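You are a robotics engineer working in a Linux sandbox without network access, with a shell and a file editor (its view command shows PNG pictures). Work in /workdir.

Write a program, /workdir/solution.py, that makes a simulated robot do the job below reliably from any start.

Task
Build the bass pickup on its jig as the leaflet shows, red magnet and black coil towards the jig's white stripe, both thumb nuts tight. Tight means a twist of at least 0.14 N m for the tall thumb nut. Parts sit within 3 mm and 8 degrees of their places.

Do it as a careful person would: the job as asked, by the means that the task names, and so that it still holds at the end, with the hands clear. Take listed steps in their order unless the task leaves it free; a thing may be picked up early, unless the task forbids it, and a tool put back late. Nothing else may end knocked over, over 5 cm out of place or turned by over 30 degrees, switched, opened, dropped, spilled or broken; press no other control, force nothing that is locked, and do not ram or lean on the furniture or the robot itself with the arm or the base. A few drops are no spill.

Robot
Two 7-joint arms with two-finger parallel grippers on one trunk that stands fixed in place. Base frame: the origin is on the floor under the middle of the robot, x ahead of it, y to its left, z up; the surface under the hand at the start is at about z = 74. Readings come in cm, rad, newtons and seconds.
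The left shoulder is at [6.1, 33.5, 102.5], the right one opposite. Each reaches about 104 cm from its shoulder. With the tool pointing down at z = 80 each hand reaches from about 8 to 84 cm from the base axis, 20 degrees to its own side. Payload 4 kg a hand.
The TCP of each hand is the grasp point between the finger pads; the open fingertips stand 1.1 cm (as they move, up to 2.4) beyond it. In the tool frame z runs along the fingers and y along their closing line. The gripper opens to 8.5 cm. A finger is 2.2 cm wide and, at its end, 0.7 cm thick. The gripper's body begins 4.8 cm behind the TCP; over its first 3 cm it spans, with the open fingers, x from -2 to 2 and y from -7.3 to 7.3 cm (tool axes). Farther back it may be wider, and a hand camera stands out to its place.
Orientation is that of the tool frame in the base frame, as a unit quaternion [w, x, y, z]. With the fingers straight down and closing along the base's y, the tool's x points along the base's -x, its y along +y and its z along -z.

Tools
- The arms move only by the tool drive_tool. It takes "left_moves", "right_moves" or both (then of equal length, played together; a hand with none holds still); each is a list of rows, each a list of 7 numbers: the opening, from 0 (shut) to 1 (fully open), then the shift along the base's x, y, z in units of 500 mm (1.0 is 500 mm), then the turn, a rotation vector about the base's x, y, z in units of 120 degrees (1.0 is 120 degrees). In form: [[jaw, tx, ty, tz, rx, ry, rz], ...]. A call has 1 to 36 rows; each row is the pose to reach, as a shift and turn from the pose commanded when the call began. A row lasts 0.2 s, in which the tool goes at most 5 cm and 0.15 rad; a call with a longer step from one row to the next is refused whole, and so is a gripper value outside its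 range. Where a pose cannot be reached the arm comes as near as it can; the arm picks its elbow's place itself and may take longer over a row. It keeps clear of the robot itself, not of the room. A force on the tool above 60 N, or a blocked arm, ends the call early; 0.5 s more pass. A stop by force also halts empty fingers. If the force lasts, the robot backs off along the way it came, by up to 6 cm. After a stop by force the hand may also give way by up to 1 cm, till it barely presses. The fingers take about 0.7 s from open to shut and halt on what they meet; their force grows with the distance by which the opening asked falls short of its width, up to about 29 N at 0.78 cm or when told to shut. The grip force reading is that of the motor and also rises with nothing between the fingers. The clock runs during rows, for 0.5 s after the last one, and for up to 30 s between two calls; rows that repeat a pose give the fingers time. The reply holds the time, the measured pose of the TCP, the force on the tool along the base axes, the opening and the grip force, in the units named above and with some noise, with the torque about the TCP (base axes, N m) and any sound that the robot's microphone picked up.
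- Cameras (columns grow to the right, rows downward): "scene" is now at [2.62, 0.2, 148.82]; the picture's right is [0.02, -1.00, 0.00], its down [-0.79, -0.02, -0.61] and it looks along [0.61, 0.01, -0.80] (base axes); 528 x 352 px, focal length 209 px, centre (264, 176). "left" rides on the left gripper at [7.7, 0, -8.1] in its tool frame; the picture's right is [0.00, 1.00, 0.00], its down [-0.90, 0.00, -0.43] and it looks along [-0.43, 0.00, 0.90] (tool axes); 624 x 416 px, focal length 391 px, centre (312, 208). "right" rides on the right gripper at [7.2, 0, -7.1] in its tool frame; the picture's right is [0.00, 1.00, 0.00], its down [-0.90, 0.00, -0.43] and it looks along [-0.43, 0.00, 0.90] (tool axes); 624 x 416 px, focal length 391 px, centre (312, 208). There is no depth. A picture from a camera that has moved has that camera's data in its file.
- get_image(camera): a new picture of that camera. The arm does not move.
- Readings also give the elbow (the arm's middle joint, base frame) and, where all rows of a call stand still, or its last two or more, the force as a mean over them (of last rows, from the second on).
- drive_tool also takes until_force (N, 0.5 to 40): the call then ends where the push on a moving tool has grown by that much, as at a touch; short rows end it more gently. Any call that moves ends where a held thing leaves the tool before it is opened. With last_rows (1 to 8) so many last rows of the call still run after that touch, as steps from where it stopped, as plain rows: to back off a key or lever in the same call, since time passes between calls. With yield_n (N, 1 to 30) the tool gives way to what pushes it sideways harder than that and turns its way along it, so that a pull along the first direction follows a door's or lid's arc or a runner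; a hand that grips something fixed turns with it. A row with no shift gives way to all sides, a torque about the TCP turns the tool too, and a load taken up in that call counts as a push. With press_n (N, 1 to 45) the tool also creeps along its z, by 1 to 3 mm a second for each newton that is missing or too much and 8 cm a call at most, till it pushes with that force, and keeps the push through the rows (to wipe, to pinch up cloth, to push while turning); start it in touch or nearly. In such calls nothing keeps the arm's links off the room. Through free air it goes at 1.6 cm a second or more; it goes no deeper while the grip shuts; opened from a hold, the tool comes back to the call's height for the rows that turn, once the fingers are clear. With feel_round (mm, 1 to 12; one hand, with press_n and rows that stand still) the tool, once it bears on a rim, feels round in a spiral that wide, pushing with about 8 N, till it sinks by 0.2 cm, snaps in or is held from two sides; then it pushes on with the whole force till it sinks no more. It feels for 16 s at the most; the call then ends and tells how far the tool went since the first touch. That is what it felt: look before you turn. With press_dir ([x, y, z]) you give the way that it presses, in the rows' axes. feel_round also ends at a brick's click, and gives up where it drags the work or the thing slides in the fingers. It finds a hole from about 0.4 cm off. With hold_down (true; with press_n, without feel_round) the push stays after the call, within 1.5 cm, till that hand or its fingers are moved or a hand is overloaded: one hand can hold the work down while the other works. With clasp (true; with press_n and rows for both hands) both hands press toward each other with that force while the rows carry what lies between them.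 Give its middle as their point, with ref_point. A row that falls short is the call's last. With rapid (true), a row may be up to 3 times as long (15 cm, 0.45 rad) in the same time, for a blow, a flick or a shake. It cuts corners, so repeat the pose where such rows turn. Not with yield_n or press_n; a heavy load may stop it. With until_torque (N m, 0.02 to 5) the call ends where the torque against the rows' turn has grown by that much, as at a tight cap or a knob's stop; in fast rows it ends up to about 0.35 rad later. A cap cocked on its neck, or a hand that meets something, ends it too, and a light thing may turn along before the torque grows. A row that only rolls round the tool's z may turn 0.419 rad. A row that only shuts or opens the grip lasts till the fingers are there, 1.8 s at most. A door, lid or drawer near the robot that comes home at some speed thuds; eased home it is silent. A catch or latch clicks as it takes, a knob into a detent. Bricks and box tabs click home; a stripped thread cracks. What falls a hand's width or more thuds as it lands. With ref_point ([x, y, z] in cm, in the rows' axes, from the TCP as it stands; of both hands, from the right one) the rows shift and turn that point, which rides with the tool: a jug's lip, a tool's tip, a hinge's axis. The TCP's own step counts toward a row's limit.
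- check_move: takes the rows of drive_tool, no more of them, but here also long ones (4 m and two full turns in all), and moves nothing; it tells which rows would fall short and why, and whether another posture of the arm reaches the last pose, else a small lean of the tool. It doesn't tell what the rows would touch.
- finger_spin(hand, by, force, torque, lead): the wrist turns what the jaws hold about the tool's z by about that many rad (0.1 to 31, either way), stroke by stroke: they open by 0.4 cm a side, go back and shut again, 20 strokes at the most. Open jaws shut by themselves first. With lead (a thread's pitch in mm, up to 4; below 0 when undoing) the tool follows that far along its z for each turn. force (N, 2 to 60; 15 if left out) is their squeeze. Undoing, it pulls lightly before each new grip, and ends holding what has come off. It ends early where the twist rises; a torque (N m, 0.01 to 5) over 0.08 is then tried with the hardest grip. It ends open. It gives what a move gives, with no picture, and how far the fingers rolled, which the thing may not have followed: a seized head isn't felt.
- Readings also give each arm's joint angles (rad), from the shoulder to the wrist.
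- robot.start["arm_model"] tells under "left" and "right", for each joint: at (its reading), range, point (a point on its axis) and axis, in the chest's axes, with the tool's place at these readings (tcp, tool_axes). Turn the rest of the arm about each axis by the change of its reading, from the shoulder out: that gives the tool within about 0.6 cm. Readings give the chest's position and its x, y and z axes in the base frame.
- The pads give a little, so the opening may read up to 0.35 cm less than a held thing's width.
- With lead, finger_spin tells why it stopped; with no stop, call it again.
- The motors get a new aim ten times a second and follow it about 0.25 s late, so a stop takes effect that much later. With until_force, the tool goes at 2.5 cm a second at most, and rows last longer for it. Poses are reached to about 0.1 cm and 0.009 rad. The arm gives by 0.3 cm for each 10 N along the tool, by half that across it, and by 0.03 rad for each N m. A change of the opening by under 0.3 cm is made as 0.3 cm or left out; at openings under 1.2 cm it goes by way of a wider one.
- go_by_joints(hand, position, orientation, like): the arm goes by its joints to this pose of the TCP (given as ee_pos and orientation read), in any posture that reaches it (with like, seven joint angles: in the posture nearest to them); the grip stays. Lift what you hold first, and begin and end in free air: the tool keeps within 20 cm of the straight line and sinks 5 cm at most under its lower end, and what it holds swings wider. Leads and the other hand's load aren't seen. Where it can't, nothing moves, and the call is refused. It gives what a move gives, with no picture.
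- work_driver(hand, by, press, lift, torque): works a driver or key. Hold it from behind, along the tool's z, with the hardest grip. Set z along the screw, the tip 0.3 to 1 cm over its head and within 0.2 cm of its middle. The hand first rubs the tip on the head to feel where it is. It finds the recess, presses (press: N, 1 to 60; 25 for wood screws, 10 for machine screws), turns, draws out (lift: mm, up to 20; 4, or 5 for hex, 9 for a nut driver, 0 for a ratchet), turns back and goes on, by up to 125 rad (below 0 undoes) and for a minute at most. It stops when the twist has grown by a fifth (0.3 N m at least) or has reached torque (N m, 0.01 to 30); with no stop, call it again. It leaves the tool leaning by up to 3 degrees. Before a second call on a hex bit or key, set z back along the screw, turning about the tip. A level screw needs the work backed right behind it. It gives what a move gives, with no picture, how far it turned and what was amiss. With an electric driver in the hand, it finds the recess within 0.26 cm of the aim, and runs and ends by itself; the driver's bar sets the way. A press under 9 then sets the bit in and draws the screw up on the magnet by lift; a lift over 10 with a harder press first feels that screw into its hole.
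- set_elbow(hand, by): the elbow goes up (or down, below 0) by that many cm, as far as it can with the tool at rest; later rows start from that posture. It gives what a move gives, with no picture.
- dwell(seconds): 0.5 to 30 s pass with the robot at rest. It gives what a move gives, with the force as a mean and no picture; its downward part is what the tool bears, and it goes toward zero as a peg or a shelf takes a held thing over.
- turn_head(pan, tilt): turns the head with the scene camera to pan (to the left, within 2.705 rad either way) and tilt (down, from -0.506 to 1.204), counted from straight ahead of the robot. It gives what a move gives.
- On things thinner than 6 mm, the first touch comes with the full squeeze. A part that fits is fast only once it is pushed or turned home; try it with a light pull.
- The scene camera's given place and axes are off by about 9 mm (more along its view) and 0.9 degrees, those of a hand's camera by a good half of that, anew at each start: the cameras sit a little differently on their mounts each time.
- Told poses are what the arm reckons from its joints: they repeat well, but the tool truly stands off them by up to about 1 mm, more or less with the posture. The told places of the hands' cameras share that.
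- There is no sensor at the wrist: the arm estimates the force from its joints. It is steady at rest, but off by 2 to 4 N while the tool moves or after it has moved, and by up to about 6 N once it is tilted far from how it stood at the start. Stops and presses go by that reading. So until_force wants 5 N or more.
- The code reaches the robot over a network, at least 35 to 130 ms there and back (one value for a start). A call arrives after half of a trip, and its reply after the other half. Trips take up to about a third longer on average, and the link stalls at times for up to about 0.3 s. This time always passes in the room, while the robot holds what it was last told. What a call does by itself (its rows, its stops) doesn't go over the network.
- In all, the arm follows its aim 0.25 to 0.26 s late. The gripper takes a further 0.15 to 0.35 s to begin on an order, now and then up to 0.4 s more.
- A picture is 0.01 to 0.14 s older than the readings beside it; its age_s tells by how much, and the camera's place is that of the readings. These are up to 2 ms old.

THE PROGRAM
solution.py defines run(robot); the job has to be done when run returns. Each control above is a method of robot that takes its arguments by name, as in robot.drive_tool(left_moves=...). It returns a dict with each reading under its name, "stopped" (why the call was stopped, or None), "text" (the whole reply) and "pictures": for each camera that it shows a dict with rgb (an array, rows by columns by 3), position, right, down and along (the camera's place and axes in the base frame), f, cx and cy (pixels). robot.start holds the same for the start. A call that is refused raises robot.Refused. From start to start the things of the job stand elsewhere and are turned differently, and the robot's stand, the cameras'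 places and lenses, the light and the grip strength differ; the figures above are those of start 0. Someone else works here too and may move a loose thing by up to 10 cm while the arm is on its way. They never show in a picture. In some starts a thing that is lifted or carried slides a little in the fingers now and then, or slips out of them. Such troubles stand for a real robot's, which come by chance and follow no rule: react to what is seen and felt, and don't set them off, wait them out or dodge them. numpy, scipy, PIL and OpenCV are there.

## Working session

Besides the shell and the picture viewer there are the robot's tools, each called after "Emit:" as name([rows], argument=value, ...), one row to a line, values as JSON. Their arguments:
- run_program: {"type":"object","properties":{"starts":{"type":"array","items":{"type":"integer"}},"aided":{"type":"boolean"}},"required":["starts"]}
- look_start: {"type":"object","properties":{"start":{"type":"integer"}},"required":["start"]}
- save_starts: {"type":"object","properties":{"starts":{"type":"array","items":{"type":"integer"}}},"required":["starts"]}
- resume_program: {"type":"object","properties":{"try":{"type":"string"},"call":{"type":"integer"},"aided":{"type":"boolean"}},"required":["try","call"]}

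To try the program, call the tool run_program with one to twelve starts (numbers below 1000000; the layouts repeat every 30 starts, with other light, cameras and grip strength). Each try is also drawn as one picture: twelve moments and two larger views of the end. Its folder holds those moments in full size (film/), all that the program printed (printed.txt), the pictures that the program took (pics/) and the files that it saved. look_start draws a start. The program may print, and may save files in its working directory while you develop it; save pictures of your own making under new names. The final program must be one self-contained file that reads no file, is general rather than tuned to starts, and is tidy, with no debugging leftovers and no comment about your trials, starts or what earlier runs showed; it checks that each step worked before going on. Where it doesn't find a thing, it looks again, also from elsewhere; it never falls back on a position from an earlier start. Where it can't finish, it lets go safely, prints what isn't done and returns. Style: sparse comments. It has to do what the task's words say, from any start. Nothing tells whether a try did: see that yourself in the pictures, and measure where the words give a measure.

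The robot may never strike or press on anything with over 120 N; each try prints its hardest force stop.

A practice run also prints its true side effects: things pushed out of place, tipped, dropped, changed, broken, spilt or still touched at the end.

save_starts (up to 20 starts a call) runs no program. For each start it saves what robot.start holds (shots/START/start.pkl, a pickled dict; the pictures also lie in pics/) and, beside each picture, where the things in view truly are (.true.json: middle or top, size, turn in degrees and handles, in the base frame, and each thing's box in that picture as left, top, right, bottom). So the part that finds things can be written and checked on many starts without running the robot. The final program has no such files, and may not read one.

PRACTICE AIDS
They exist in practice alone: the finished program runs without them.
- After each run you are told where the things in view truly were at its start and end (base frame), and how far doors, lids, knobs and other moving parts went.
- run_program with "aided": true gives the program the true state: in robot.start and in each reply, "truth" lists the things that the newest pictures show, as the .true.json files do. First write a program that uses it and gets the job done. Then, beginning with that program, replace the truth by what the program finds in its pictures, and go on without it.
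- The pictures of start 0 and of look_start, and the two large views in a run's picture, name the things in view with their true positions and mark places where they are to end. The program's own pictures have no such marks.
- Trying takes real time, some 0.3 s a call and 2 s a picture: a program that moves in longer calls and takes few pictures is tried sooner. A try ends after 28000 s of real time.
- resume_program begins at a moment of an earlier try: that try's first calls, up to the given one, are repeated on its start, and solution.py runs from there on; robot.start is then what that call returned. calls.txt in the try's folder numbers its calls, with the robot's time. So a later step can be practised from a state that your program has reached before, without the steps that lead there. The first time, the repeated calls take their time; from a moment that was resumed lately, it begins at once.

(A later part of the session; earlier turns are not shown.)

```bash
cd /workdir/dev; cat p7_plan.py
```

```text
# ---------------------------------------------------------------- what is on the table

class Room:
    """What is known of the table and of everything on it."""

    def __init__(self):
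        self.table = TABLE
        self.boards, self.furniture = Shape(), Shape()
        self.jig = None
        self.things, self.phantoms = [], []

    def loose(self, kind=None):
        return [thing for thing in self.things if thing.seat is None and kind in (None, thing.kind)]

    def missing(self, kind):
        return kind.count - sum(thing.kind is kind for thing in self.things)

    def forget(self, thing):
        if thing in self.things:
            self.things.remove(thing)
        if thing.seat is not None:
            thing.seat.thing = None

    def solids(self, without=(), loose=True, furniture=True):
        s = self.furniture.grown(0) if furniture else Shape()
        for thing in self.things + [self.jig] * (self.jig is not None):
            if thing not in without and (loose or thing.seat is not None):
                s.add(thing.lie.shape, thing.pose, edges=False)
        return s

    def support(self, points):
        """The heights of the table, boards and work under points."""
        return np.maximum(self.boards.heights(points, self.table), self.solids(furniture=False, loose=False).heights(points, 0))

    def settled(self, lie, t):
        """The pose in which a thing would come to rest at this place."""
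        level = flat(*t[:2, 3], 0, yaw_of(t))
        ground = self.support(apply(level, lie.sole))
        under = ground - lie.sole[:, 2] + lie.sole[:, 2].min()
        if np.ptp(ground) < 0.05 or len(lie.twins) > 2:
            return shifted(level, under.max() * Z)
        rolling = (0, 0) if lie.rolls else (-0.6, 0.6)
        z, a, b = optimize.linprog([1, *lie.middle[:2]], -np.column_stack([np.ones(len(under)), lie.sole[:, :2]]), -under,
                                   bounds=[(None, None), (-0.6, 0.6), rolling]).x
        return level @ pose(z * Z, frame((-a, -b, 1), X))

    def refine(self, thing, views, sigmas=MEDIUM, instead_of=None):
        """Fits a loose thing to the views, resting on its support if that fits as well as any other pose."""
        lie, screen = thing.lie, self.solids([thing, instead_of])
        views = [view for view in views if view.shows(thing.outline).mean() > 0.35]
        turns = np.array((0.003,) * 3 if len(lie.twins) > 2 else (0.003 if lie.rolls else 0.2, 0.2, 0.1))
        result = fit(lie.shape, thing.pose, views, turned_doubt(thing.pose, (0.5, 0.5, 0.5), turns), sigmas, screen)
        rest = self.settled(lie, result.pose)
        if angle_between(rest[:3, 2], Z) < 0.01:
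            doubt = turned_doubt(rest, (0.3, 0.3, 0.02), np.minimum(turns, (0.002, 0.002, 1)))
        else:
            doubt = turned_doubt(rest, (0.3, 0.3, 0.06), np.minimum(turns, (0.04, 0.04, 1)))
        resting = fit(lie.shape, rest, views, doubt, FINE, screen)
        if resting.score > result.score - (0.08 if lie.rolls else 0.04):
            result = resting
        thing.pose, thing.score = result.pose, result.score * min(1.0, result.seen / 1.2)
        return thing

    def crowded(self, thing):
        """Whether a thing would take up the room of another, or lie sunk in the table."""
        points = np.vstack([thing.outline, apply(thing.pose, thing.lie.face - 0.2 * Z)])
        inside = np.minimum(self.solids([thing]).distance(points), self.boards.distance(points))
        return (np.minimum(inside, points[:, 2] - self.table) < -0.2).mean() > 0.12

    def on_bolt(self, point):
        return np.linalg.norm(np.abs(apply(inv(self.jig.pose), point))[:2] - (BOLT, 0)) < 1.2

    def sight(self, thing, views):
        """In how many of the views a thing would show, counting parts of it."""
        face, screen = apply(thing.pose, thing.lie.face), self.solids([thing])
        return sum((view.shows(face) & ~screen.hides(face, view.camera[:3, 3], 0.03)).mean() for view in views)

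    def candidates(self, kind, views, near=None, reach=30.0):
        """Things of a kind that the views show and that are not known yet, the surest first."""
        found = []
        for lie in kind.lies:
            charts = [Chart(view, self.table + 0.3 + lie.top, near, reach) for view in views]
            tried = []
            for _, chart, point, yaw in scan(charts, lie, 2 + 2 * kind.count, 0.2, kind.colour)[:8 + 8 * kind.count]:
                if any(np.linalg.norm(point - other) < 0.6 and abs(wrap(yaw - way, 2 * np.pi / len(lie.twins))) < 0.3
                       for other, way in tried):
                    continue
                tried.append((point, yaw))
                eye, z = chart.view.camera[:3, 3], self.support(point[None])[0]
                point = eye + (point - eye) * (z + lie.top - eye[2]) / (point[2] - eye[2])
                thing = Thing(kind, lie, self.settled(lie, flat(*point, yaw)))
                if self.solids().distance(point[None] - 0.1 * Z)[0] < -0.05 or self.on_bolt(point):
                    continue
                self.refine(thing, views, COARSE if lie.radius > 3 else MEDIUM)
                if colour_share(thing, views) > 0.3 and not self.crowded(thing):
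                    found.append(thing)
        return sorted(found, key=lambda thing: -thing.score)

    def add_things(self, kind, views, near=None, reach=30.0, leniency=0.0):
        if not views or not self.missing(kind):
            return
        for thing in self.candidates(kind, views, near, reach):
            refuted = sum(other.kind is kind and np.linalg.norm(other.position - thing.position) < 1.0 for other in self.phantoms)
            least = (0.36 if thing.lie.rolls else 0.46) - leniency + 0.12 * refuted
            log("candidate", kind.name, kind.lies.index(thing.lie), thing.score, least, thing.position, quiet=thing.score < least - 0.1 or not self.missing(kind) or self.crowded(thing))
            if self.missing(kind) and thing.score > least and not self.crowded(thing):
                self.things.append(thing)

    def find_boards(self, views):
        for middle, length, width, yaw in Ground(views, self.table + BOARD).patches(wooden, 0.5):
            if length * width > 200:
                fits = [(fit(shape, flat(*middle, self.table, yaw + k * np.pi / 2), views,
                             (0.5, 0.5, 0.005, 0.0005, 0.0005, 0.05), COARSE), shape) for shape in BOARDS for k in range(4)]
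                best, shape = max(fits, key=lambda pair: pair[0].score)
                log("board", best.pose[:2, 3], np.degrees(yaw_of(best.pose)), np.sort([f.score for f, _ in fits])[-2:])
                if best.score > 0.3:
                    self.boards.add(shape, best.pose, edges=False)

    def find_furniture(self, views):
        """Boxes in whatever else hides the table."""
        ground = Ground(views, self.table)
        known = self.solids().add(self.boards, np.eye(4), edges=False).distance(ground.points.reshape(-1, 3) + 0.4 * Z)
        for middle, length, width, yaw in ground.patches(covered, 0.7, known.reshape(ground.points.shape[:2]) > 1.6):
            if length * width > 20:
                box = Shape().solid(length - 0.6, width - 0.6, 0, 0, 11 if length * width < 90 else 27)
                self.furniture.add(box, flat(*middle, self.table, yaw), edges=False)
                log("furniture", middle, length, width, np.degrees(yaw))

    def clearance(self, tool, gaps, solids):
        """How far the hand stays from the solids, and how far from the table and its boards."""
        beside = below = 2.0
        for gap in gaps:
            skin, room = hand_skin(round(gap, 1))
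            points = apply(tool, skin)
            beside = min(beside, (solids.distance(points) - room).min())
            below = min(below, (np.minimum(points[:, 2] - self.table, self.boards.distance(points)) - room).min())
        return beside, below

    def free_for(self, hand, gap=None, margin=0.6):
        """A test of whether the hand, and what it holds, can pass through a pose."""
        load = hand.load
        solids = self.solids([load.thing] if load else [], furniture=False).add(self.furniture.grown(-1.0), np.eye(4))

        def free(tool):
            if min(self.clearance(tool, [hand.gap if gap is None else gap], solids)) < margin:
                return False
            if load is None:
                return True
            points = apply(tool @ load.pose, load.thing.lie.outline)
            return min(solids.distance(points).min(), self.boards.distance(points).min(),
                       points[:, 2].min() - self.table) >= margin

        return free


# ---------------------------------------------------------------- planning

class Load:
    """A thing in the fingers, with its pose in the tool's frame."""

    def __init__(self, thing, t, width):
        self.thing, self.pose, self.width = thing, t, width
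        self.score = 1.0

    @property
    def tool(self):
        return inv(self.pose)


class Plan:
    """Taking a thing to a goal: to a seat if one is named, else to a bare place, where it then has the given lie."""

    def __init__(self, thing, cost, hand, hold, twin, opening, goal, drop):
        self.thing, self.cost, self.hand, self.hold, self.twin = thing, cost, hand, hold, twin
        self.opening, self.goal, self.drop = opening, goal, drop
        self.seat, self.lie = None, thing.lie

    @property
    def grasp(self):
        return self.thing.pose @ self.twin @ self.hold.tool


def cheapest(options, rate):
    """The best of (least cost, option) pairs. rate gives (further cost, detail), or None for a useless option."""
    best = None
    for least, option in sorted(options, key=lambda pair: pair[0]):
        if best is not None and best[0] <= least + 0.05:
            break
        rated = rate(option)
        if rated is not None and (best is None or least + rated[0] < best[0]):
            best = least + rated[0], option, rated[1]
    return best


def twist(hand, tool):
    """The cost of having the camera anywhere but on the far side of the hand."""
    outward = (tool[:3, 3] - hand.arm.shoulder)[:2]
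    return 0.05 * angle_between(outward, np.cross(tool[:3, 1], -Z)[:2]) ** 2


def workable(hand, tool):
    """The cost of the arm's posture for a pose that it is to come to from above, or None."""
    posture = hand.arm.posture(tool) if tool[2, 2] < -0.5 else None
    return None if posture is None or hand.arm.posture(shifted(tool, 5 * Z)) is None else posture[1]


class Planner:
    def __init__(self, room, hands):
        self.room, self.hands = room, hands

    def best_pick(self, hand, thing, hold, solids):
        def rate(twin):
            tool = thing.pose @ twin @ hold.tool
            strain, best = workable(hand, tool), None
            for side, extra in ((0.9, 0), (0.5, 0.3), (0.3, 0.8)) if strain is not None else ():
                opening = min(hold.width + 2 * side, FULL_GAP)
                beside, below = self.room.clearance(tool, (opening, (opening + hold.width) / 2, hold.width), solids)
                cost = strain + extra + 3 * max(0, 0.5 - beside)
                if beside > 0.05 and below > -0.03 and (best is None or cost < best[0]):
                    best = cost, opening
                if beside > 0.5 and below > -0.03:
                    break
            return best

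        return cheapest([(twist(hand, thing.pose @ twin @ hold.tool), twin) for twin in thing.lie.twins], rate)

    def least_drop(self, tool, width, highest, solids):
        """How far above a pose the fingers have room to let go, or None."""
        def has_room(drop):
            beside, below = self.room.clearance(shifted(tool, drop * Z), (width + RELEASE, width), solids)
            return beside > 0.08 and below > 0.05

        if has_room(0):
            return 0.0
        if not highest or not has_room(highest):
            return None
        drops = np.linspace(0, highest, int(highest * 10) + 1)
        return drops[bisect.bisect_left(drops, True, 1, len(drops) - 1, key=has_room)]

    def best_place(self, hand, hold, goals, highest, solids):
        def rate(goal):
            strain = workable(hand, goal @ hold.tool)
            drop = None if strain is None else self.least_drop(goal @ hold.tool, hold.width, highest, solids)
            return None if drop is None else (strain + drop, drop)

        return cheapest([(cost + twist(hand, goal @ hold.tool), goal) for cost, goal in goals], rate)

    def plan(self, thing, options, goals, highest, loose=True):
        """The best way to take a thing to one of the (cost, pose) goals, or None."""
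        solids = self.room.solids([thing], loose)

        def rate(option):
            hand, hold = option
            pick = self.best_pick(hand, thing, hold, solids)
            place = pick and self.best_place(hand, hold, goals, highest, solids)
            return place and (pick[0] + place[0], (*pick[1:], *place[1:]))

        best = cheapest([(hold.cost + 0.4 * (hand.side == "left"), (hand, hold)) for hand in self.hands for hold in options], rate)
        return best and Plan(thing, best[0], *best[1], *best[2])

    def free_spots(self, thing, avoid=None, count=6):
        """(cost, pose) of bare places within easy reach of the right hand."""
        room = self.room
        solids = room.solids([thing]).add(room.boards, np.eye(4), edges=False)
        grid = np.array(list(itertools.product(np.arange(36, 68, 2.0), np.arange(-58, 16, 2.0), [room.table + 0.4])))
        space = solids.distance(grid, 16.0) - thing.lie.radius
        if avoid is not None:
            space = np.minimum(space, np.linalg.norm(grid - avoid, axis=1) - thing.lie.radius - 4)
        reach = np.linalg.norm((grid - self.hands[1].arm.shoulder)[:, :2], axis=1)
        costs = 0.25 * np.maximum(0, 6 - space) + 0.1 * np.maximum(0, np.abs(reach - 47) - 10)
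        costs += 0.02 * sum(np.linalg.norm(grid - other.position, axis=1) for other in (thing, room.jig))
        chosen = []
        for i in np.argsort(costs):
            if len(chosen) < count and space[i] > 2.0 and reach[i] < 64 and all(np.linalg.norm(grid[i] - grid[k]) > 7 for k in chosen):
                chosen.append(i)
        return [(costs[i], flat(*grid[i, :2], room.table, yaw)) for i in chosen for yaw in np.arange(8) * np.pi / 4]

    def to_seat(self, thing, seat, loose=True):
        plan = self.plan(thing, thing.lie.holds, seat.goals(), thing.kind.drop, loose)
        if plan is not None:
            plan.seat = seat
        return plan

    def upright(self, thing, loose=True):
        """Stands a lying thing up on a bare place."""
        goals = [(cost, spot @ inv(thing.lie.rest)) for cost, spot in self.free_spots(thing)]
        plan = self.plan(thing, thing.lie.turning_holds, goals, 0 if thing.lie.rolls else 0.8, loose)
        if plan is not None:
            plan.lie = thing.kind.upright
        return plan

    def aside(self, thing, avoid, loose=True):
        """Lays a thing on a bare place, turned so that the right hand can go on with it."""
        hold, solids = (thing.lie.turning_holds or thing.lie.holds)[0], self.room.solids([thing])
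        goals = []
        for cost, spot in self.free_spots(thing, avoid):
            onward = self.best_pick(self.hands[1], Thing(thing.kind, thing.lie, spot), hold, solids) if thing.lie.turning_holds else (0,)
            if onward is not None:
                goals.append((cost + onward[0], spot))
        return self.plan(thing, thing.lie.holds + thing.lie.other_holds, goals, 0.3, loose)

    def in_the_way(self, plan):
        """The other loose things that the hand would meet."""
        poses = (plan.grasp, plan.opening), (shifted(plan.goal, plan.drop * Z) @ plan.hold.tool, plan.hold.width + RELEASE)
        return [other for other in self.room.loose() if other is not plan.thing and any(
            self.room.clearance(tool, (gap, plan.hold.width), Shape().add(other.lie.shape, other.pose, edges=False))[0] < 0.1
            for tool, gap in poses)]

    def covering(self, seat):
        """The loose things of other kinds that lie on a seat or in the way down to it."""
        column = Shape()
        for height in np.arange(0, seat.kind.entry + 2):
            column.add(seat.kind.upright.shape, shifted(seat.pose, height * Z), edges=False)
        return [other for other in self.room.loose() if column.distance(other.outline).min() < 0.3
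                and not (other.kind is seat.kind and other.kind.count == 1)]

    def next_move(self, seat):
        """The plan that fills a seat, or else one that prepares for it; None if there is neither."""
        covering = self.covering(seat)
        things = [thing for thing in self.room.loose(seat.kind) if thing in covering or not covering]
        if covering and not things:
            return self.clear(covering, seat.position)
        standing = [thing for thing in things if thing.lie is seat.kind.upright and len(covering) < 2]
        lying = [thing for thing in things if thing.lie is not seat.kind.upright]
        for plans in ((self.to_seat(thing, seat) for thing in standing), (self.upright(thing) for thing in lying)):
            plans = [plan for plan in plans if plan is not None]
            if plans:
                return min(plans, key=lambda plan: plan.cost)
        for thing in things:
            wish = self.to_seat(thing, seat, False) if thing in standing else None
            plan = wish and self.clear(self.in_the_way(wish), thing.position, 0) or self.clear([thing], seat.position)
            if plan is not None:
                return plan
        return None

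    def clear(self, things, avoid, depth=1):
        """A plan that moves one of the things away, or first what hems it in."""
        for thing in things:
            plan = thing.lie.turning_holds and self.upright(thing) or self.aside(thing, avoid)
            if plan:
                return plan
        for thing in things if depth else ():
            wish = self.aside(thing, avoid, False)
            plan = wish and self.clear(self.in_the_way(wish), thing.position, depth - 1)
            if plan:
                return plan
        return None
```

```bash
cd /workdir/dev; cat p8_job.py | head -420
```

```text
# ---------------------------------------------------------------- the job

TOUCH = 6.5
TIGHT, TWIST = 0.14, 0.25


class Job:
    def __init__(self, robot):
        self.robot = robot
        self.hands = self.left, self.right = [Hand(robot, side) for side in SIDES]
        self.room = Room()
        self.planner = Planner(self.room, self.hands)
        self.out = list(self.hands)
        self.seats, self.tight = [], set()
        self.doubts, self.last_seen = [], {}

    def park(self, hand):
        if hand in self.out:
            hand.travel(upright((30, 38 * hand.sign, TABLE + 26), np.pi), self.room.free_for(hand, FULL_GAP), FULL_GAP)
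            self.out.remove(hand)

    def go(self, hand, target, gap=None):
        self.park(self.left if hand is self.right else self.right)
        self.out = [hand]
        hand.travel(target, self.room.free_for(hand, gap), gap)

    # ------------------------------------------------------------ looking

    def view_of(self, hand, point, distance, ways):
        """A picture of a point from the first of the (yaw, slant) ways that the arm can take, or None."""
        free = self.room.free_for(hand, FULL_GAP, 1.5)
        for yaw, slant in ways:
            target = hand.aimed(np.asarray(point, float), distance, np.radians(yaw), slant)
            posture = hand.arm.posture(target)
            if posture is not None and posture[1] < 0.8 and free(target):
                try:
                    self.go(hand, target, FULL_GAP)
                except Trouble as trouble:
                    log("no view", trouble)
                    continue
                return hand.look()
        return None

    def views_round(self, point, distance, count=3):
        """Pictures of a point from different sides."""
        views = []
        for hand in sorted(self.hands, key=lambda hand: hand not in self.out):
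            inward = np.degrees(np.arctan2(*(hand.arm.shoulder - point)[1::-1]))
            for yaws, slants in (((65, 45, 90), (0.45, 0.25, 0)), ((-65, -45, -90), (0.45, 0.25, 0)), ((0, 25, -25), (0.1, -0.2, -0.45))):
                if len(views) < count:
                    view = self.view_of(hand, point, distance, [(inward + yaw, slant) for slant in slants for yaw in yaws])
                    views += [view] * (view is not None)
            if len(views) >= 2:
                break
        return views

    def sweep(self, hand, places, distance, yaw=180):
        ways = [(yaw, 0), (yaw, -0.2), (yaw - 30, 0), (yaw + 30, 0), (180, -0.45)]
        views = [self.view_of(hand, (x, y, self.room.table), distance, ways) for x, y in places]
        return [view for view in views if view is not None]

    def survey(self, shift):
        """Finds the jig, how the cameras sit, and all that lies on the table."""
        room, views = self.room, []
        for hand, ys in ((self.left, (22, 0)), (self.right, (-44, -22))):
            places = [(x + shift, y - shift) for y, way in zip(ys, (1, -1)) for x in (38, 51, 64, 76)[::way]]
            own = self.sweep(hand, places, 34)
            hand.grey = np.median(np.vstack([view.greys for view in own]), 0)
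            views += own
        found = scan([Chart(view, TABLE + JIG_HEIGHT) for view in views], JIG.upright, 1, 0.2, JIG.colour)
        if not found:
            raise Trouble("the jig is not in sight")
        jig = flat(*found[0][2], found[0][3])
        room.jig = Thing(JIG, JIG.upright, jig)
        for hand in self.hands:
            own = [view for view in views if view.hand is hand and view.shows(room.jig.outline).mean() > 0.6]
            for yaws, slants in (((180, 150, 210), (0.3, 0.15, 0)), ((90, 120), (0.6, 0.45, 0.3, 0.15, 0)),
                                 ((270, 300, 240), (0.6, 0.75, 0.45, 0.3))):
                own.append(self.view_of(hand, jig[:3, 3], 22 + abs(shift), itertools.product(yaws, slants)))
            room.jig.pose = calibrate(hand, [view for view in own if view is not None], jig)
        room.table = room.jig.position[2] - JIG_HEIGHT
        seats = {JIG: Seat(JIG, None, room.jig.pose)}
        seats[JIG].fill(room.jig, room.jig.pose)
        for kind, base, place in LEAFLET:
            seats[kind] = Seat(kind, seats[base], room.jig.pose @ pose(place))
            self.seats.append(seats[kind])
        room.find_boards(views)
        for kind in PARTS:
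            if kind is RED:
                room.find_furniture(views)
            room.add_things(kind, views)
        log("surveyed", room.jig.position, survey=(self, views))

    def look_again(self, point):
        """Brings what is known of the things round a point up to date."""
        room = self.room
        point = np.array([*point[:2], room.table + 1])
        views = self.views_round(point, 27)
        for thing in list(room.things):
            if room.sight(thing, views) < 1.5:
                continue
            if thing.seat is None:
                if room.refine(thing, views).score < (0.25 if thing.lie.rolls else 0.35):
                    log("gone", thing.kind.name, thing.score, thing.position)
                    self.lose(thing)
            elif not self.sits(thing.seat, views)[0] and not self.check(thing.seat):
                self.lose(thing)
        waiting = [seat for seat in self.seats if seat.thing is None]
        for seat in waiting:
            if seat.kind is waiting[0].kind and room.missing(seat.kind) and self.sits(seat, views)[1].score > 0.3:
                self.check(seat)
        for kind in PARTS:
            room.add_things(kind, views, point, 20)
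        log("looked again", point, [room.missing(kind) for kind in PARTS], views=views, items=[(thing.lie.shape, thing.pose) for thing in room.loose()])

    def lose(self, thing, where=None):
        self.room.forget(thing)
        self.last_seen[thing.kind] = thing.position if where is None else where

    def search(self, kind, round_number):
        """Goes over the whole table for a missing part, from where it was last seen, closer each round."""
        room = self.room
        start = self.last_seen.get(kind, room.jig.position)[:2]
        shift, yaw = ((0, 180), (5, 225), (-4, 135))[round_number % 3]
        places = sorted(itertools.product(np.arange(31, 90, 11) + shift, np.arange(-62, 32, 15) - shift),
                        key=lambda place: np.linalg.norm(place - start))
        views = []
        while places and not room.loose(kind):
            hand = self.left if places[0][1] > 0 else self.right
            batch = sorted([place for place in places if (place[1] > 0) == (hand is self.left)][:6])
            places = [place for place in places if place not in batch]
            views = views[-6:] + self.sweep(hand, batch, 28 - 2 * min(round_number, 2), yaw)
            room.add_things(kind, views, leniency=0.04 * min(round_number + 1, 3))

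    def sits(self, seat, views):
        """Whether the views show a seat's part in its place, and the fit."""
        room, lie = self.room, seat.kind.upright
        start = seat.pose if seat.thing is None else seat.thing.pose
        turns = (0.03, 0.03, 0.03) if lie.radius > 3 else (0.01, 0.01, 0.001)
        result = fit(lie.shape, start, views, (0.12, 0.12, 0.25, *turns), MEDIUM, room.solids([seat.thing], furniture=False))
        off = difference(result.pose, seat.pose)
        tilt = angle_between(result.pose[:3, 2], Z)
        skew = abs(wrap(yaw_of(result.pose) - yaw_of(seat.pose), np.pi)) * (lie.radius > 3)
        log("sits", seat.kind.name, result.score, result.seen, off[:3], tilt, skew)
        return result.score > 0.42 and np.linalg.norm(off[:2]) < 0.25 and abs(off[2]) < 0.2 and max(tilt, skew) < 0.05, result

    def views_over(self, hand, tool, *steps):
        """Pictures from over a tool pose, for each (rise, step aside, gap) for which there is room."""
        way = tool[:3, 1] * np.sign(tool[:3, 1] @ (hand.arm.shoulder - tool[:3, 3]))
        views = []
        for rise, aside, gap in steps:
            free = self.room.free_for(hand, gap)
            for extra, offset in itertools.product((0, 1.5, 3, -1.5), (aside, -aside, aside / 2)):
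                target = shifted(tool, (rise + extra) * Z + offset * way)
                if free(target) and hand.arm.posture(target) is not None:
                    self.go(hand, target, gap)
                    views.append(hand.look())
                    break
        return views

    def check(self, seat, hand=None):
        """Makes sure that a seat's part is home, by eye and in doubt by pressing on it, and notes it as placed."""
        views = self.views_over(hand, hand.tool, (0, 0, FULL_GAP), (3, 6, FULL_GAP)) if hand else []
        if len(views) < 2:
            views += self.views_round(seat.position, 20, 2)
        home, result = self.sits(seat, views)
        log("check", home, views=views, items=[(seat.kind.upright.shape, result.pose, self.room.solids([seat.thing]))], truth=seat)
        if not home and result.score > 0.2 and np.linalg.norm((result.pose[:3, 3] - seat.position)[:2]) < 0.3 and seat.kind is not PLATE:
            home = abs(self.press(seat)) < 0.17 and angle_between(result.pose[:3, 2], Z) < 0.2
        if home:
            thing = seat.thing or Thing(seat.kind, seat.kind.upright, seat.pose)
            self.room.things += [thing] * (thing not in self.room.things)
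            seat.fill(thing, result.pose)
        return home

    def inspect(self, plan):
        """Looks at a thing from close by. False if it does not lie quite as was thought."""
        thing, hand = plan.thing, plan.hand
        before, lie = thing.pose, thing.lie
        views = self.views_over(hand, plan.grasp, (8, 6, FULL_GAP), (3.5, 0, plan.opening))
        if not views or np.linalg.norm((hand.tool[:3, 3] - plan.grasp[:3, 3])[:2]) > 0.6:
            raise Trouble(f"there is no room over the {thing.kind.name}")
        rivals = [self.room.refine(Thing(thing.kind, other, thing.pose), views, COARSE, thing)
                  for other in thing.kind.lies if other is lie or lie in MAGNET_LIES]
        best = max(rivals, key=lambda rival: rival.score)
        thing.lie, thing.pose, thing.score = best.lie, best.pose, best.score
        last = fit(thing.lie.shape, thing.pose, views[-1:], np.ones(6), (), self.room.solids([thing])).score
        log("inspect", thing.kind.name, [r.score for r in rivals], last, difference(thing.pose, before), views=views, items=[(thing.lie.shape, thing.pose)], truth=thing)
        if min(last, thing.score) < (0.25 if lie.rolls else 0.33):
            thing.pose = before
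            self.room.phantoms.append(thing)
            self.lose(thing)
            raise Trouble(f"the {thing.kind.name} is not where it was seen")
        moved = difference(thing.pose, before)
        return thing.lie is lie and np.linalg.norm(moved[:3]) < 0.5 and np.linalg.norm(moved[3:]) < 0.12

    # ------------------------------------------------------------ handling

    def pick(self, plan):
        thing, hand, hold, tool = plan.thing, plan.hand, plan.hold, plan.grasp
        up = unit(Z - tool[:3, 1] * tool[2, 1])
        over = shifted(tool, min(thing.outline[:, 2].max() - thing.position[2] + 0.6, 3) * up)
        hand.drive(between(hand.tool, over, 0.5) + between(over, tool, 0.3), rest=2, until_force=TOUCH)
        log("descended", difference(hand.tool, tool), bool(hand.stopped), hand.gap)
        if hand.stopped and (hand.tool[:3, 3] - tool[:3, 3]) @ up > 0.2:
            raise Trouble(f"the fingers met something over the {thing.kind.name}")
        if np.linalg.norm(difference(hand.tool, tool)[:3]) > 0.1 and not hand.stopped:
            hand.move(tool, until_force=TOUCH)
        hand.grip(0)
        log("gripped", hand.gap, hold.width, hand.reading["gripper_force"], hand.reading["force"])
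        if not -0.4 < hand.gap - hold.width < 0.25:
            hand.grip(plan.opening)
            raise Trouble(f"the fingers missed the {thing.kind.name}")
        thing.pose = thing.pose @ plan.twin
        slack = apply(inv(hand.tool), tool[:3, 3]) * (1, 0, 1)
        hand.load = Load(thing, shifted(inv(hold.tool), slack), hold.width)
        hand.carry(between(hand.tool, shifted(hand.tool, 1.2 * up), 0.4) + [shifted(hand.tool, 2.0 * up)])

    @staticmethod
    def see_load(hand, view, wide):
        """Finds how the load sits in the fingers, in which it may have slid."""
        load = hand.load
        shifts, turns = ((0.25, 0.06, 0.15), (0.012, 0.08, 0.012)) if wide else ((0.12, 0.05, 0.08), (0.008, 0.04, 0.008))
        doubt, held = turned_doubt(view.tool, shifts, turns), view.tool @ load.pose
        best = fit(load.thing.lie.shape, held, [view], doubt, COARSE if wide else MEDIUM)
        pads = view.tool @ pose((tip(load.width) - 0.5) * Z)
        slides = [pose(d * axis) for d in (-0.7, 0.7) for axis in (X, Z)] + [pose(rotation=turn(a * Y)) for a in (-0.4, -0.2, 0.2, 0.4)]
        for slide in slides if wide or best.score < load.score - 0.1 else ():
            other = fit(load.thing.lie.shape, pads @ slide @ inv(pads) @ held, [view], doubt, COARSE)
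            if other.score > best.score + 0.04 and other.seen > 0.7 * best.seen:
                best = other
        log("load", best.score, best.seen, difference(inv(view.tool) @ best.pose, load.pose))
        load.pose, load.score = inv(view.tool) @ best.pose, best.score
        if best.score < 0.3:
            log("askew", views=[view], items=[(load.thing.lie.shape, best.pose)])
            raise Trouble(f"the {load.thing.kind.name} sits askew in the fingers")

    def see_base(self, hand, view, base):
        """How the thing that takes the load stands off its own seat, as this view shows it."""
        screen = self.room.solids([base, hand.load.thing], furniture=False)
        screen.add(hand.load.thing.lie.shape, view.tool @ hand.load.pose, edges=False)
        result = fit(base.lie.shape, base.pose, [view], (0.15, 0.15, 0.03, 0.002, 0.002, 0.01), MEDIUM, screen)
        seat = base.seat.pose
        t = flat(*result.pose[:3, 3], yaw_of(seat) + wrap(yaw_of(result.pose) - yaw_of(seat), np.pi))
        log("base", result.score, result.seen, difference(t, seat), views=[view], items=[(hand.load.thing.lie.shape, view.tool @ hand.load.pose, None), (base.lie.shape, result.pose, screen)])
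        return t @ inv(seat)

    def align(self, plan):
        """Brings the load just over its seat, by what one picture shows of both, and returns the goal."""
        hand, load, kind = plan.hand, plan.hand.load, plan.thing.kind
        height = kind.entry + 1.2 + 0.08 * kind.upright.radius
        self.go(hand, shifted(plan.goal, height * Z) @ load.tool)
        for k in range(4):
            view = hand.look()
            self.see_load(hand, view, k == 0)
            goal = self.see_base(hand, view, plan.seat.base.thing) @ plan.goal
            error = difference(shifted(goal, height * Z), view.tool @ load.pose)
            log("error", error)
            if k and np.linalg.norm(error[:2]) < 0.07 and np.linalg.norm(error[3:]) * kind.upright.radius < 0.08:
                break
            level, height = shifted(goal, height * Z) @ load.tool, kind.entry + 0.3
            hand.carry(between(hand.tool, level, 0.3, 0.03) + between(level, shifted(goal, height * Z) @ load.tool, 0.3), until_force=TOUCH)
        return goal

    def insert(self, plan):
        hand, load, kind = plan.hand, plan.hand.load, plan.thing.kind

        def height():
            return (hand.tool @ load.pose)[2, 3] - goal[2, 3]

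        for _ in range(3):
            goal = self.align(plan)
            drop = self.planner.least_drop(goal @ load.tool, load.width, kind.drop, self.room.solids([load.thing]))
            drop = plan.drop if drop is None else drop
            for feelings in range(3):
                hand.carry(between(hand.tool, shifted(goal, (drop or -0.15) * Z) @ load.tool, 0.1), until_force=TOUCH)
                log("descent", bool(hand.stopped), height(), drop, difference(goal, hand.tool @ load.pose)[[0, 1, 3, 4, 5]], hand.reading["force"])
                before = height()
                if before < max(drop + 0.2, kind.falls_home):
                    return
                if feelings == 2:
                    break
                hand.carry([hand.tool], press_n=8, feel_round=3, press_dir=[0, 0, -1])
                log("felt", hand.stopped, height(), difference(goal, hand.tool @ load.pose)[[0, 1, 3, 4, 5]])
                if height() > before - 0.12:
                    break
                goal = shifted(goal, ((hand.tool @ load.pose)[:3, 3] - goal[:3, 3]) * (1, 1, 0))
            hand.carry(between(hand.tool, shifted(hand.tool, (kind.entry + 1 - height()) * Z), 0.3))
        raise Trouble(f"the {kind.name} does not go into its place")

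    @staticmethod
    def release(hand):
        load, hand.load = hand.load, None
        hand.drive([hand.tool], load.width + RELEASE, rest=2)
        hand.drive(between(hand.tool, shifted(hand.tool, 2.5 * Z), 0.5) + [shifted(hand.tool, 4 * Z)], rest=1)

    def set_down(self, hand, goal, drop, look=True):
        """Puts the load on the table. False if it met something on the way down."""
        load = hand.load
        self.go(hand, shifted(goal, (drop + 1.5) * Z) @ load.tool)
        if look:
            view = hand.look()
            self.see_load(hand, view, True)
            log("held", views=[view], items=[(load.thing.lie.shape, view.tool @ load.pose)])
        level = shifted(goal, (drop + 1.5) * Z) @ load.tool
        hand.carry(between(hand.tool, level, 0.3, 0.03) + between(level, shifted(level, -1.1 * Z), 0.3), until_force=TOUCH)
        if not hand.stopped:
            hand.carry(between(hand.tool, shifted(goal, (drop - 0.03) * Z) @ load.tool, 0.08), until_force=TOUCH)
        height = (hand.tool @ load.pose)[2, 3] - goal[2, 3]
        log("set down", bool(hand.stopped), difference(goal, hand.tool @ load.pose), hand.reading["force"])
        load.thing.pose = goal
        self.release(hand)
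        return height < drop + 0.4

    def reach_for(self, seat, hold, height):
        """A hand, and its pose, for a hold on a seated part that stands so much above its seat."""
        place = seat.pose if seat.thing is None else seat.thing.pose
        options = [(twist(hand, tool) + 0.6 * (hand is self.left), (hand, tool)) for hand in self.hands
                   for tool in (shifted(place @ twin @ hold, height * Z) for twin in seat.kind.upright.twins[::3] + [flat(0, 0, 0, np.pi)])]
        best = cheapest(options, lambda option: (strain := workable(*option)) is not None and (strain, None) or None)
        if best is None:
            raise Trouble(f"no hand reaches the {seat.kind.name}")
        return best[1]

    def press(self, seat):
        """Presses a part home with shut fingers, and returns how far its top then stands above where it should."""
        hand, tool = self.reach_for(seat, upright((0, 0, seat.kind.upright.top + tip(0)), 0), 0)
        self.go(hand, shifted(tool, 4.5 * Z), 0)
        hand.drive(between(hand.tool, shifted(tool, 1.5 * Z), 0.4) + between(shifted(tool, 1.5 * Z), shifted(tool, -0.6 * Z), 0.1),
                   until_force=10)
        height = hand.tool[2, 3] - tool[2, 3]
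        log("pressed", seat.kind.name, height, bool(hand.stopped), hand.reading["force"])
        hand.move(shifted(hand.tool, 4 * Z), shift=1.0)
        return height

    def carry_out(self, plan):
        thing, hand = plan.thing, plan.hand
        log("PLAN", thing.kind.name, thing.position, "seat" if plan.seat else "turn" if plan.lie is not thing.lie else "aside", hand.side, plan.cost, np.degrees(plan.hold.lean), plan.opening, plan.drop, state=self)
        self.doubts = [thing.position]
        if not self.inspect(plan):
            return
        self.pick(plan)
        if plan.seat is None:
            self.doubts.append(plan.goal[:3, 3])
            gently = self.set_down(hand, plan.goal, plan.drop)
            if plan.lie is not thing.lie:
                thing.pose, thing.lie = thing.pose @ thing.lie.rest, plan.lie
            if not gently:
                raise Trouble(f"the {thing.kind.name} met something as it was put down")
            return
        self.doubts = [plan.seat.position]
        self.insert(plan)
        plan.seat.fill(thing, plan.goal)
        self.release(hand)
        if not self.check(plan.seat, hand):
            self.lose(thing)
            raise Trouble(f"the {thing.kind.name} is not home")

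    def empty_hand(self, hand):
        """Puts down what a hand still holds, or notes where it lost it, and backs off."""
        load = hand.load
        for attempt in range(3):
            if not hand.holding():
                break
            place = self.planner.best_place(hand, load, self.planner.free_spots(load.thing)[8 * attempt:] + [(9.0, load.thing.pose)],
                                            0.8, self.room.solids([load.thing]))
            with contextlib.suppress(Trouble):
                if place is not None:
                    self.set_down(hand, place[1], place[2], look=False)
                    self.doubts.append(load.thing.position)
                    return
        if hand.holding():
            hand.carry(between(hand.tool, shifted(hand.tool, (self.room.table - hand.tool[2, 3]) * Z), 0.3), until_force=TOUCH)
        if load is not None:
            self.doubts = [(hand.tool @ load.pose)[:3, 3]]
            self.lose(load.thing, self.doubts[0])
            self.release(hand) if hand.holding() else None
            hand.load = None
        hand.move(shifted(hand.tool, 4 * Z), shift=0.8)

    def recover(self, trouble):
        print(f"{trouble}; looking again")
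        for hand in self.out:
            self.empty_hand(hand)
        doubts, self.doubts = self.doubts, []
        for point in doubts:
            self.look_again(point)

    def fill_seats(self):
        searches = collections.Counter()
        while seat := next((seat for seat in self.seats if seat.thing is None), None):
            seat.tries += 1
            if seat.tries > 16:
                raise Trouble(f"the {seat.kind.name} could not be put in its place")
            try:
                plan = self.planner.next_move(seat)
                if plan is not None:
                    self.carry_out(plan)
                elif self.room.loose(seat.kind):
                    self.doubts = [self.room.loose(seat.kind)[0].position]
                    self.room.phantoms.append(self.room.loose(seat.kind)[0])
                    self.lose(self.room.loose(seat.kind)[0])
                    raise Trouble(f"there is no way to take the {seat.kind.name}")
                elif searches[seat] < 3:
                    self.search(seat.kind, searches[seat])
                    searches[seat] += 1
                else:
                    seat.tries = 99
            except Trouble as trouble:
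                with contextlib.suppress(Trouble):
                    self.recover(trouble)

    def tighten(self, seat):
        """Runs a nut down its stud till the wrist feels the twist asked for."""
        lie, run = NUT.upright, THREAD_START - THREAD_END
        done = run if seat in self.tight else 0.0
        self.tight.discard(seat)
        for _ in range(8):
```

```bash
cd /workdir/dev; cat p8_job.py | tail -n +421; cat harness.py off.py
```

```text
            hand, tool = self.reach_for(seat, lie.holds[0].tool, -min(done, run))
            if not hand.near(tool, 0.6, 4):
                self.go(hand, shifted(tool, 2.5 * Z), lie.holds[0].width + 1.6)
            else:
                tool = pose(tool[:3, 3], upright((0, 0, 0), yaw_of(hand.tool) + np.pi)[:3, :3])
            hand.move(tool, shift=0.3, until_force=TOUCH)
            hand.move(tool, shift=0.3, until_force=TOUCH)
            reply = self.robot.finger_spin(hand=hand.side, by=20, force=15, torque=TWIST, lead=0.8)
            hand.note(reply)
            hand.jaw = hand.gap / FULL_GAP
            done += 0.08 * reply["fingers rolled"] / (2 * np.pi)
            log("spun", reply["fingers rolled"], hand.stopped, done, difference(hand.tool, tool), hand.text[hand.text.index("strokes"):])
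            slipping = re.search(r"at about ([\d.]+) N m", hand.stopped or "")
            if "torque asked" in (hand.stopped or "") or slipping and float(slipping[1]) > 1.3 * TIGHT:
                self.tight.add(seat)
                break
        hand.move(shifted(hand.tool, 4 * Z), shift=0.5)
        log("tightened", seat in self.tight, truth=seat, views=[hand.look()])

    def build(self):
        for shift in (0, -4, 4):
            try:
                self.survey(shift)
                break
            except Trouble as trouble:
                print(f"{trouble}; looking again")
                self.room.jig = None
        else:
            raise Trouble("the jig was not found")
        self.fill_seats()
        for seat in self.seats[-2:] + self.seats[-2:-1]:
            self.tighten(seat)


def run(robot):
    job = Job(robot)
    try:
        job.build()
    except (Trouble, robot.Refused) as trouble:
        print(f"Stopped: {trouble}")
    for hand in list(job.out):
        with contextlib.suppress(Trouble, robot.Refused):
            if hand.load is not None:
                job.empty_hand(hand)
            job.park(hand)
    undone = [f"{seat.kind.name} not in place" for seat in job.seats if seat.thing is None]
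    undone += ["thumb nut not tight" for seat in job.seats[-2:] if seat not in job.tight]
    print("Not done: " + ", ".join(undone or ["the whole job"]) if undone or not job.seats else "The pickup is built.")


import pickle, os, time, json
np.set_printoptions(precision=2, suppress=True, linewidth=200)
DEV = dict(calls=0, n=0, truth={}, t0=time.time(), file=None)
_print = print


def print(*a, **k):
    if DEV['file'] is None: DEV['file'] = open('log.txt', 'w')
    _print(*a, file=DEV['file'], flush=True)
    if not k.get('hide'): _print('c%d' % DEV['calls'], *a, flush=True)


def overlay(view, items, scale=2):
    im = cv2.resize(view.rgb, None, fx=scale, fy=scale, interpolation=cv2.INTER_CUBIC)
    for item in items:
        p, uv, n, _ = edge_samples(view, item[0], item[1], item[2] if len(item) > 2 else None)
        if len(p) == 0: continue
        off, bel, best = match_edges(view, uv, n, 1.0)
        for u, b in zip(uv, best):
            cv2.circle(im, tuple(int(round(((x + 0.5) * scale - 0.5) * 16)) for x in u), 16, (0, 255, 0) if b > 0.3 else (255, 0, 255), -1, cv2.LINE_AA, 4)
    return im


def pack(v): return dict(side=v.hand.side, png=cv2.imencode('.png', v.rgb)[1], tool=v.tool, gap=v.gap, told=v.hand.told_turn)


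def log(*words, views=(), items=(), quiet=False, truth=None, state=None, survey=None):
    if quiet or DEV.get('mute'): return
    def f(w):
        if isinstance(w, (float, np.floating)): return '%.2f' % w
        if isinstance(w, (list, tuple)): return '[' + ' '.join(f(x) for x in w) + ']'
        if isinstance(w, np.ndarray) and w.size == 6: return '[%.2f %.2f %.2f|%.3f %.3f %.3f]' % tuple(w)
        return str(w)
    tag = ''
    if truth is not None:
        tag += ' T' + f([(t['centre'], t['yaw'], t['tilt']) for t in DEV['truth'] if truth.kind.name.split()[-1] in t['name'] and truth.kind.name.split()[0] in t['name'] and 'board' not in t['name'] and np.linalg.norm(np.array(t['centre'][:2]) - truth.position[:2]) < (1.2 if truth.kind is POLE else 4)])
    for v in views:
        DEV['n'] += 1; tag += ' <o%03d=c%d>' % (DEV['n'], getattr(v, 'call', 0))
        cv2.imwrite('o%03d.jpg' % DEV['n'], overlay(v, items)[:, :, ::-1], [cv2.IMWRITE_JPEG_QUALITY, 85])
    print('c%d' % DEV['calls'], *map(f, words), tag, hide=True)
    if state is not None: save_state(state)
    if survey is not None:
        job, vs = survey
        pickle.dump(dict(views=[pack(v) for v in vs], mounts={h.side: h.mount for h in job.hands}, jig=job.room.jig.pose), open('survey2.pkl', 'wb'))
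        save_state(job)


_look = Hand.look
def look(self):
    v = _look(self); v.call = DEV['calls']
    os.makedirs('views', exist_ok=True)
    d = pack(v); d.update(mount=self.mount, grey=self.grey, truth=DEV['truth'], f=v.f, centre=v.centre)
    pickle.dump(d, open('views/%d.pkl' % v.call, 'wb'))
    return v
Hand.look = look


def instrument(robot):
    for name in ('drive_tool', 'get_image', 'go_by_joints', 'finger_spin', 'dwell', 'check_move', 'set_elbow', 'turn_head'):
        def wrap_call(fn, name):
            def call(**k):
                DEV['calls'] += 1
                r = fn(**k)
                if name == 'get_image': DEV['truth'] = r.get('truth', [])
                if 'sound' in r.get('text', '') or 'microphone' in r.get('text', ''): log('SOUND', [l for l in r['text'].split('\n') if 'sound' in l or 'microphone' in l])
                return r
            return call
        setattr(robot, name, wrap_call(getattr(robot, name), name))


def save_state(job):
    room = job.room
    def th(t): return dict(kind=PARTS.index(t.kind), lie=t.kind.lies.index(t.lie), pose=t.pose, seat=job.seats.index(t.seat) if t.seat else None, score=t.score)
    st = dict(calls=DEV['calls'], table=room.table, boards=room.boards.solids, furn=room.furniture.solids, jig=room.jig.pose,
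              things=[th(t) for t in room.things], out=[h.side for h in job.out],
              hands=[dict({k: getattr(h, k) for k in ('reading', 'told_turn', 'nominal', 'mount', 'jaw', 'grey')}, arm=h.arm.__dict__) for h in job.hands])
    os.makedirs('states', exist_ok=True)
    pickle.dump(st, open('states/%d.pkl' % DEV['calls'], 'wb'))


def load_state(robot, path):
    st = pickle.load(open(path, 'rb'))
    job = Job.__new__(Job); job.robot = robot; room = job.room = Room()
    job.seats, job.tight, job.doubts, job.last_seen = [], set(), [], {}
    DEV['calls'] = st['calls']
    room.table = st['table']; room.boards.solids = st['boards']; room.furniture.solids = st['furn']
    room.jig = Thing(JIG, JIG.upright, st['jig'])
    seats = {JIG: Seat(JIG, None, room.jig.pose)}; seats[JIG].fill(room.jig, room.jig.pose)
    for kind, base, place in LEAFLET:
        seats[kind] = Seat(kind, seats[base], room.jig.pose @ pose(place)); job.seats.append(seats[kind])
    for t in st['things']:
        k = PARTS[t['kind']]; x = Thing(k, k.lies[t['lie']], t['pose'], t['score']); room.things.append(x)
        if t['seat'] is not None: job.seats[t['seat']].fill(x, t['pose'])
    job.hands = []
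    for side, d in zip(SIDES, st['hands']):
        h = Hand.__new__(Hand); h.robot = robot; h.side = side; h.sign = 1 if side == 'left' else -1
        h.__dict__.update({k: v for k, v in d.items() if k != 'arm'})
        h.arm = Arm.__new__(Arm); h.arm.__dict__.update(d['arm']); h.note({}); h.load = None
        job.hands.append(h)
    job.left, job.right = job.hands
    job.out = [h for h in job.hands if h.side in st['out']]
    job.planner = Planner(room, job.hands)
    return job


def load_view(job, path):
    d = pickle.load(open(path, 'rb')); h = job.hands[SIDES.index(d['side'])]
    v = View(h, dict(rgb=cv2.imdecode(d['png'], 1), f=d['f'], cx=d['centre'][0] + .5, cy=d['centre'][1] + .5), d['tool'], d['gap']); v.truth = d['truth']
    return v


_run = run
def run(robot):
    instrument(robot)
    _run(robot)
    print('real time %d s, cpu %d s' % (time.time() - DEV['t0'], time.process_time()))
"""Offline helpers: survey(layout) -> job, views, truth."""
import sys; sys.path.insert(0,'/workdir'); import os, glob; os.chdir('/tmp')
from solution import *
DEV['mute']=True
def folder(n):
    return [f for f in sorted(glob.glob('/workdir/runs/02[1-4]_start*')) if int(f.split('start')[1])%30==n][0]
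def kind_of(name):
    if 'board' in name: return None
    for k in PARTS:
        w=k.name.split()
        if w[0] in name and w[-1] in name: return k
def truth(n):
    f=folder(n); last=min(int(os.path.basename(p)[:-4]) for p in glob.glob(f+'/states/*')); seen=[]
    for p in glob.glob(f+'/views/*'):
        if int(os.path.basename(p)[:-4])<=last:
            for t in pickle.load(open(p,'rb'))['truth']:
                if not any(s['name']==t['name'] and np.linalg.norm(np.subtract(s['centre'],t['centre']))<.6 for s in seen): seen.append(t)
    return seen
def first_state(n):
    f=folder(n); return f+'/states/%d.pkl'%min(int(os.path.basename(p)[:-4]) for p in glob.glob(f+'/states/*'))
def survey_views(job,n):
    d=pickle.load(open(folder(n)+'/survey2.pkl','rb'))
    return [View(job.hands[SIDES.index(v['side'])],dict(rgb=cv2.imdecode(v['png'],1),f=390.9,cx=312,cy=208),v['tool'],v['gap']) for v in d['views']]
def centre(t):
    p=t.lie.shape.edges(1000*Z)[0]; u=apply(inv(t.lie.rest),p)
    return apply(t.pose@t.lie.rest,(u.min(0)+u.max(0))/2*(0,0,1))
def compare(job,n):
    out=[]; left=list(job.room.things); worst=0
    for t in truth(n):
        k=kind_of(t['name'])
        if k is None: continue
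        c=[x for x in left if x.kind is k]; x=min(c,key=lambda x:np.linalg.norm(centre(x)-t['centre'])) if c else None
        e=np.linalg.norm(centre(x)-t['centre']) if x else 99
        if e>1.2: out.append('MISS %s %s t%d'%(k.name,t['centre'],t['tilt'])); continue
        left.remove(x); tilt=np.degrees(angle_between((x.pose@x.lie.rest)[:3,2],Z))
        if e>.3 or abs(tilt-t['tilt'])>8: out.append('off %s %s e%.2f t%d/%d s%.2f'%(k.name,t['centre'],e,tilt,t['tilt'],x.score))
    out+=['FALSE %s %s l%d s%.2f'%(x.kind.name,x.position.round(1),x.kind.lies.index(x.lie),x.score) for x in left]
    return out
```

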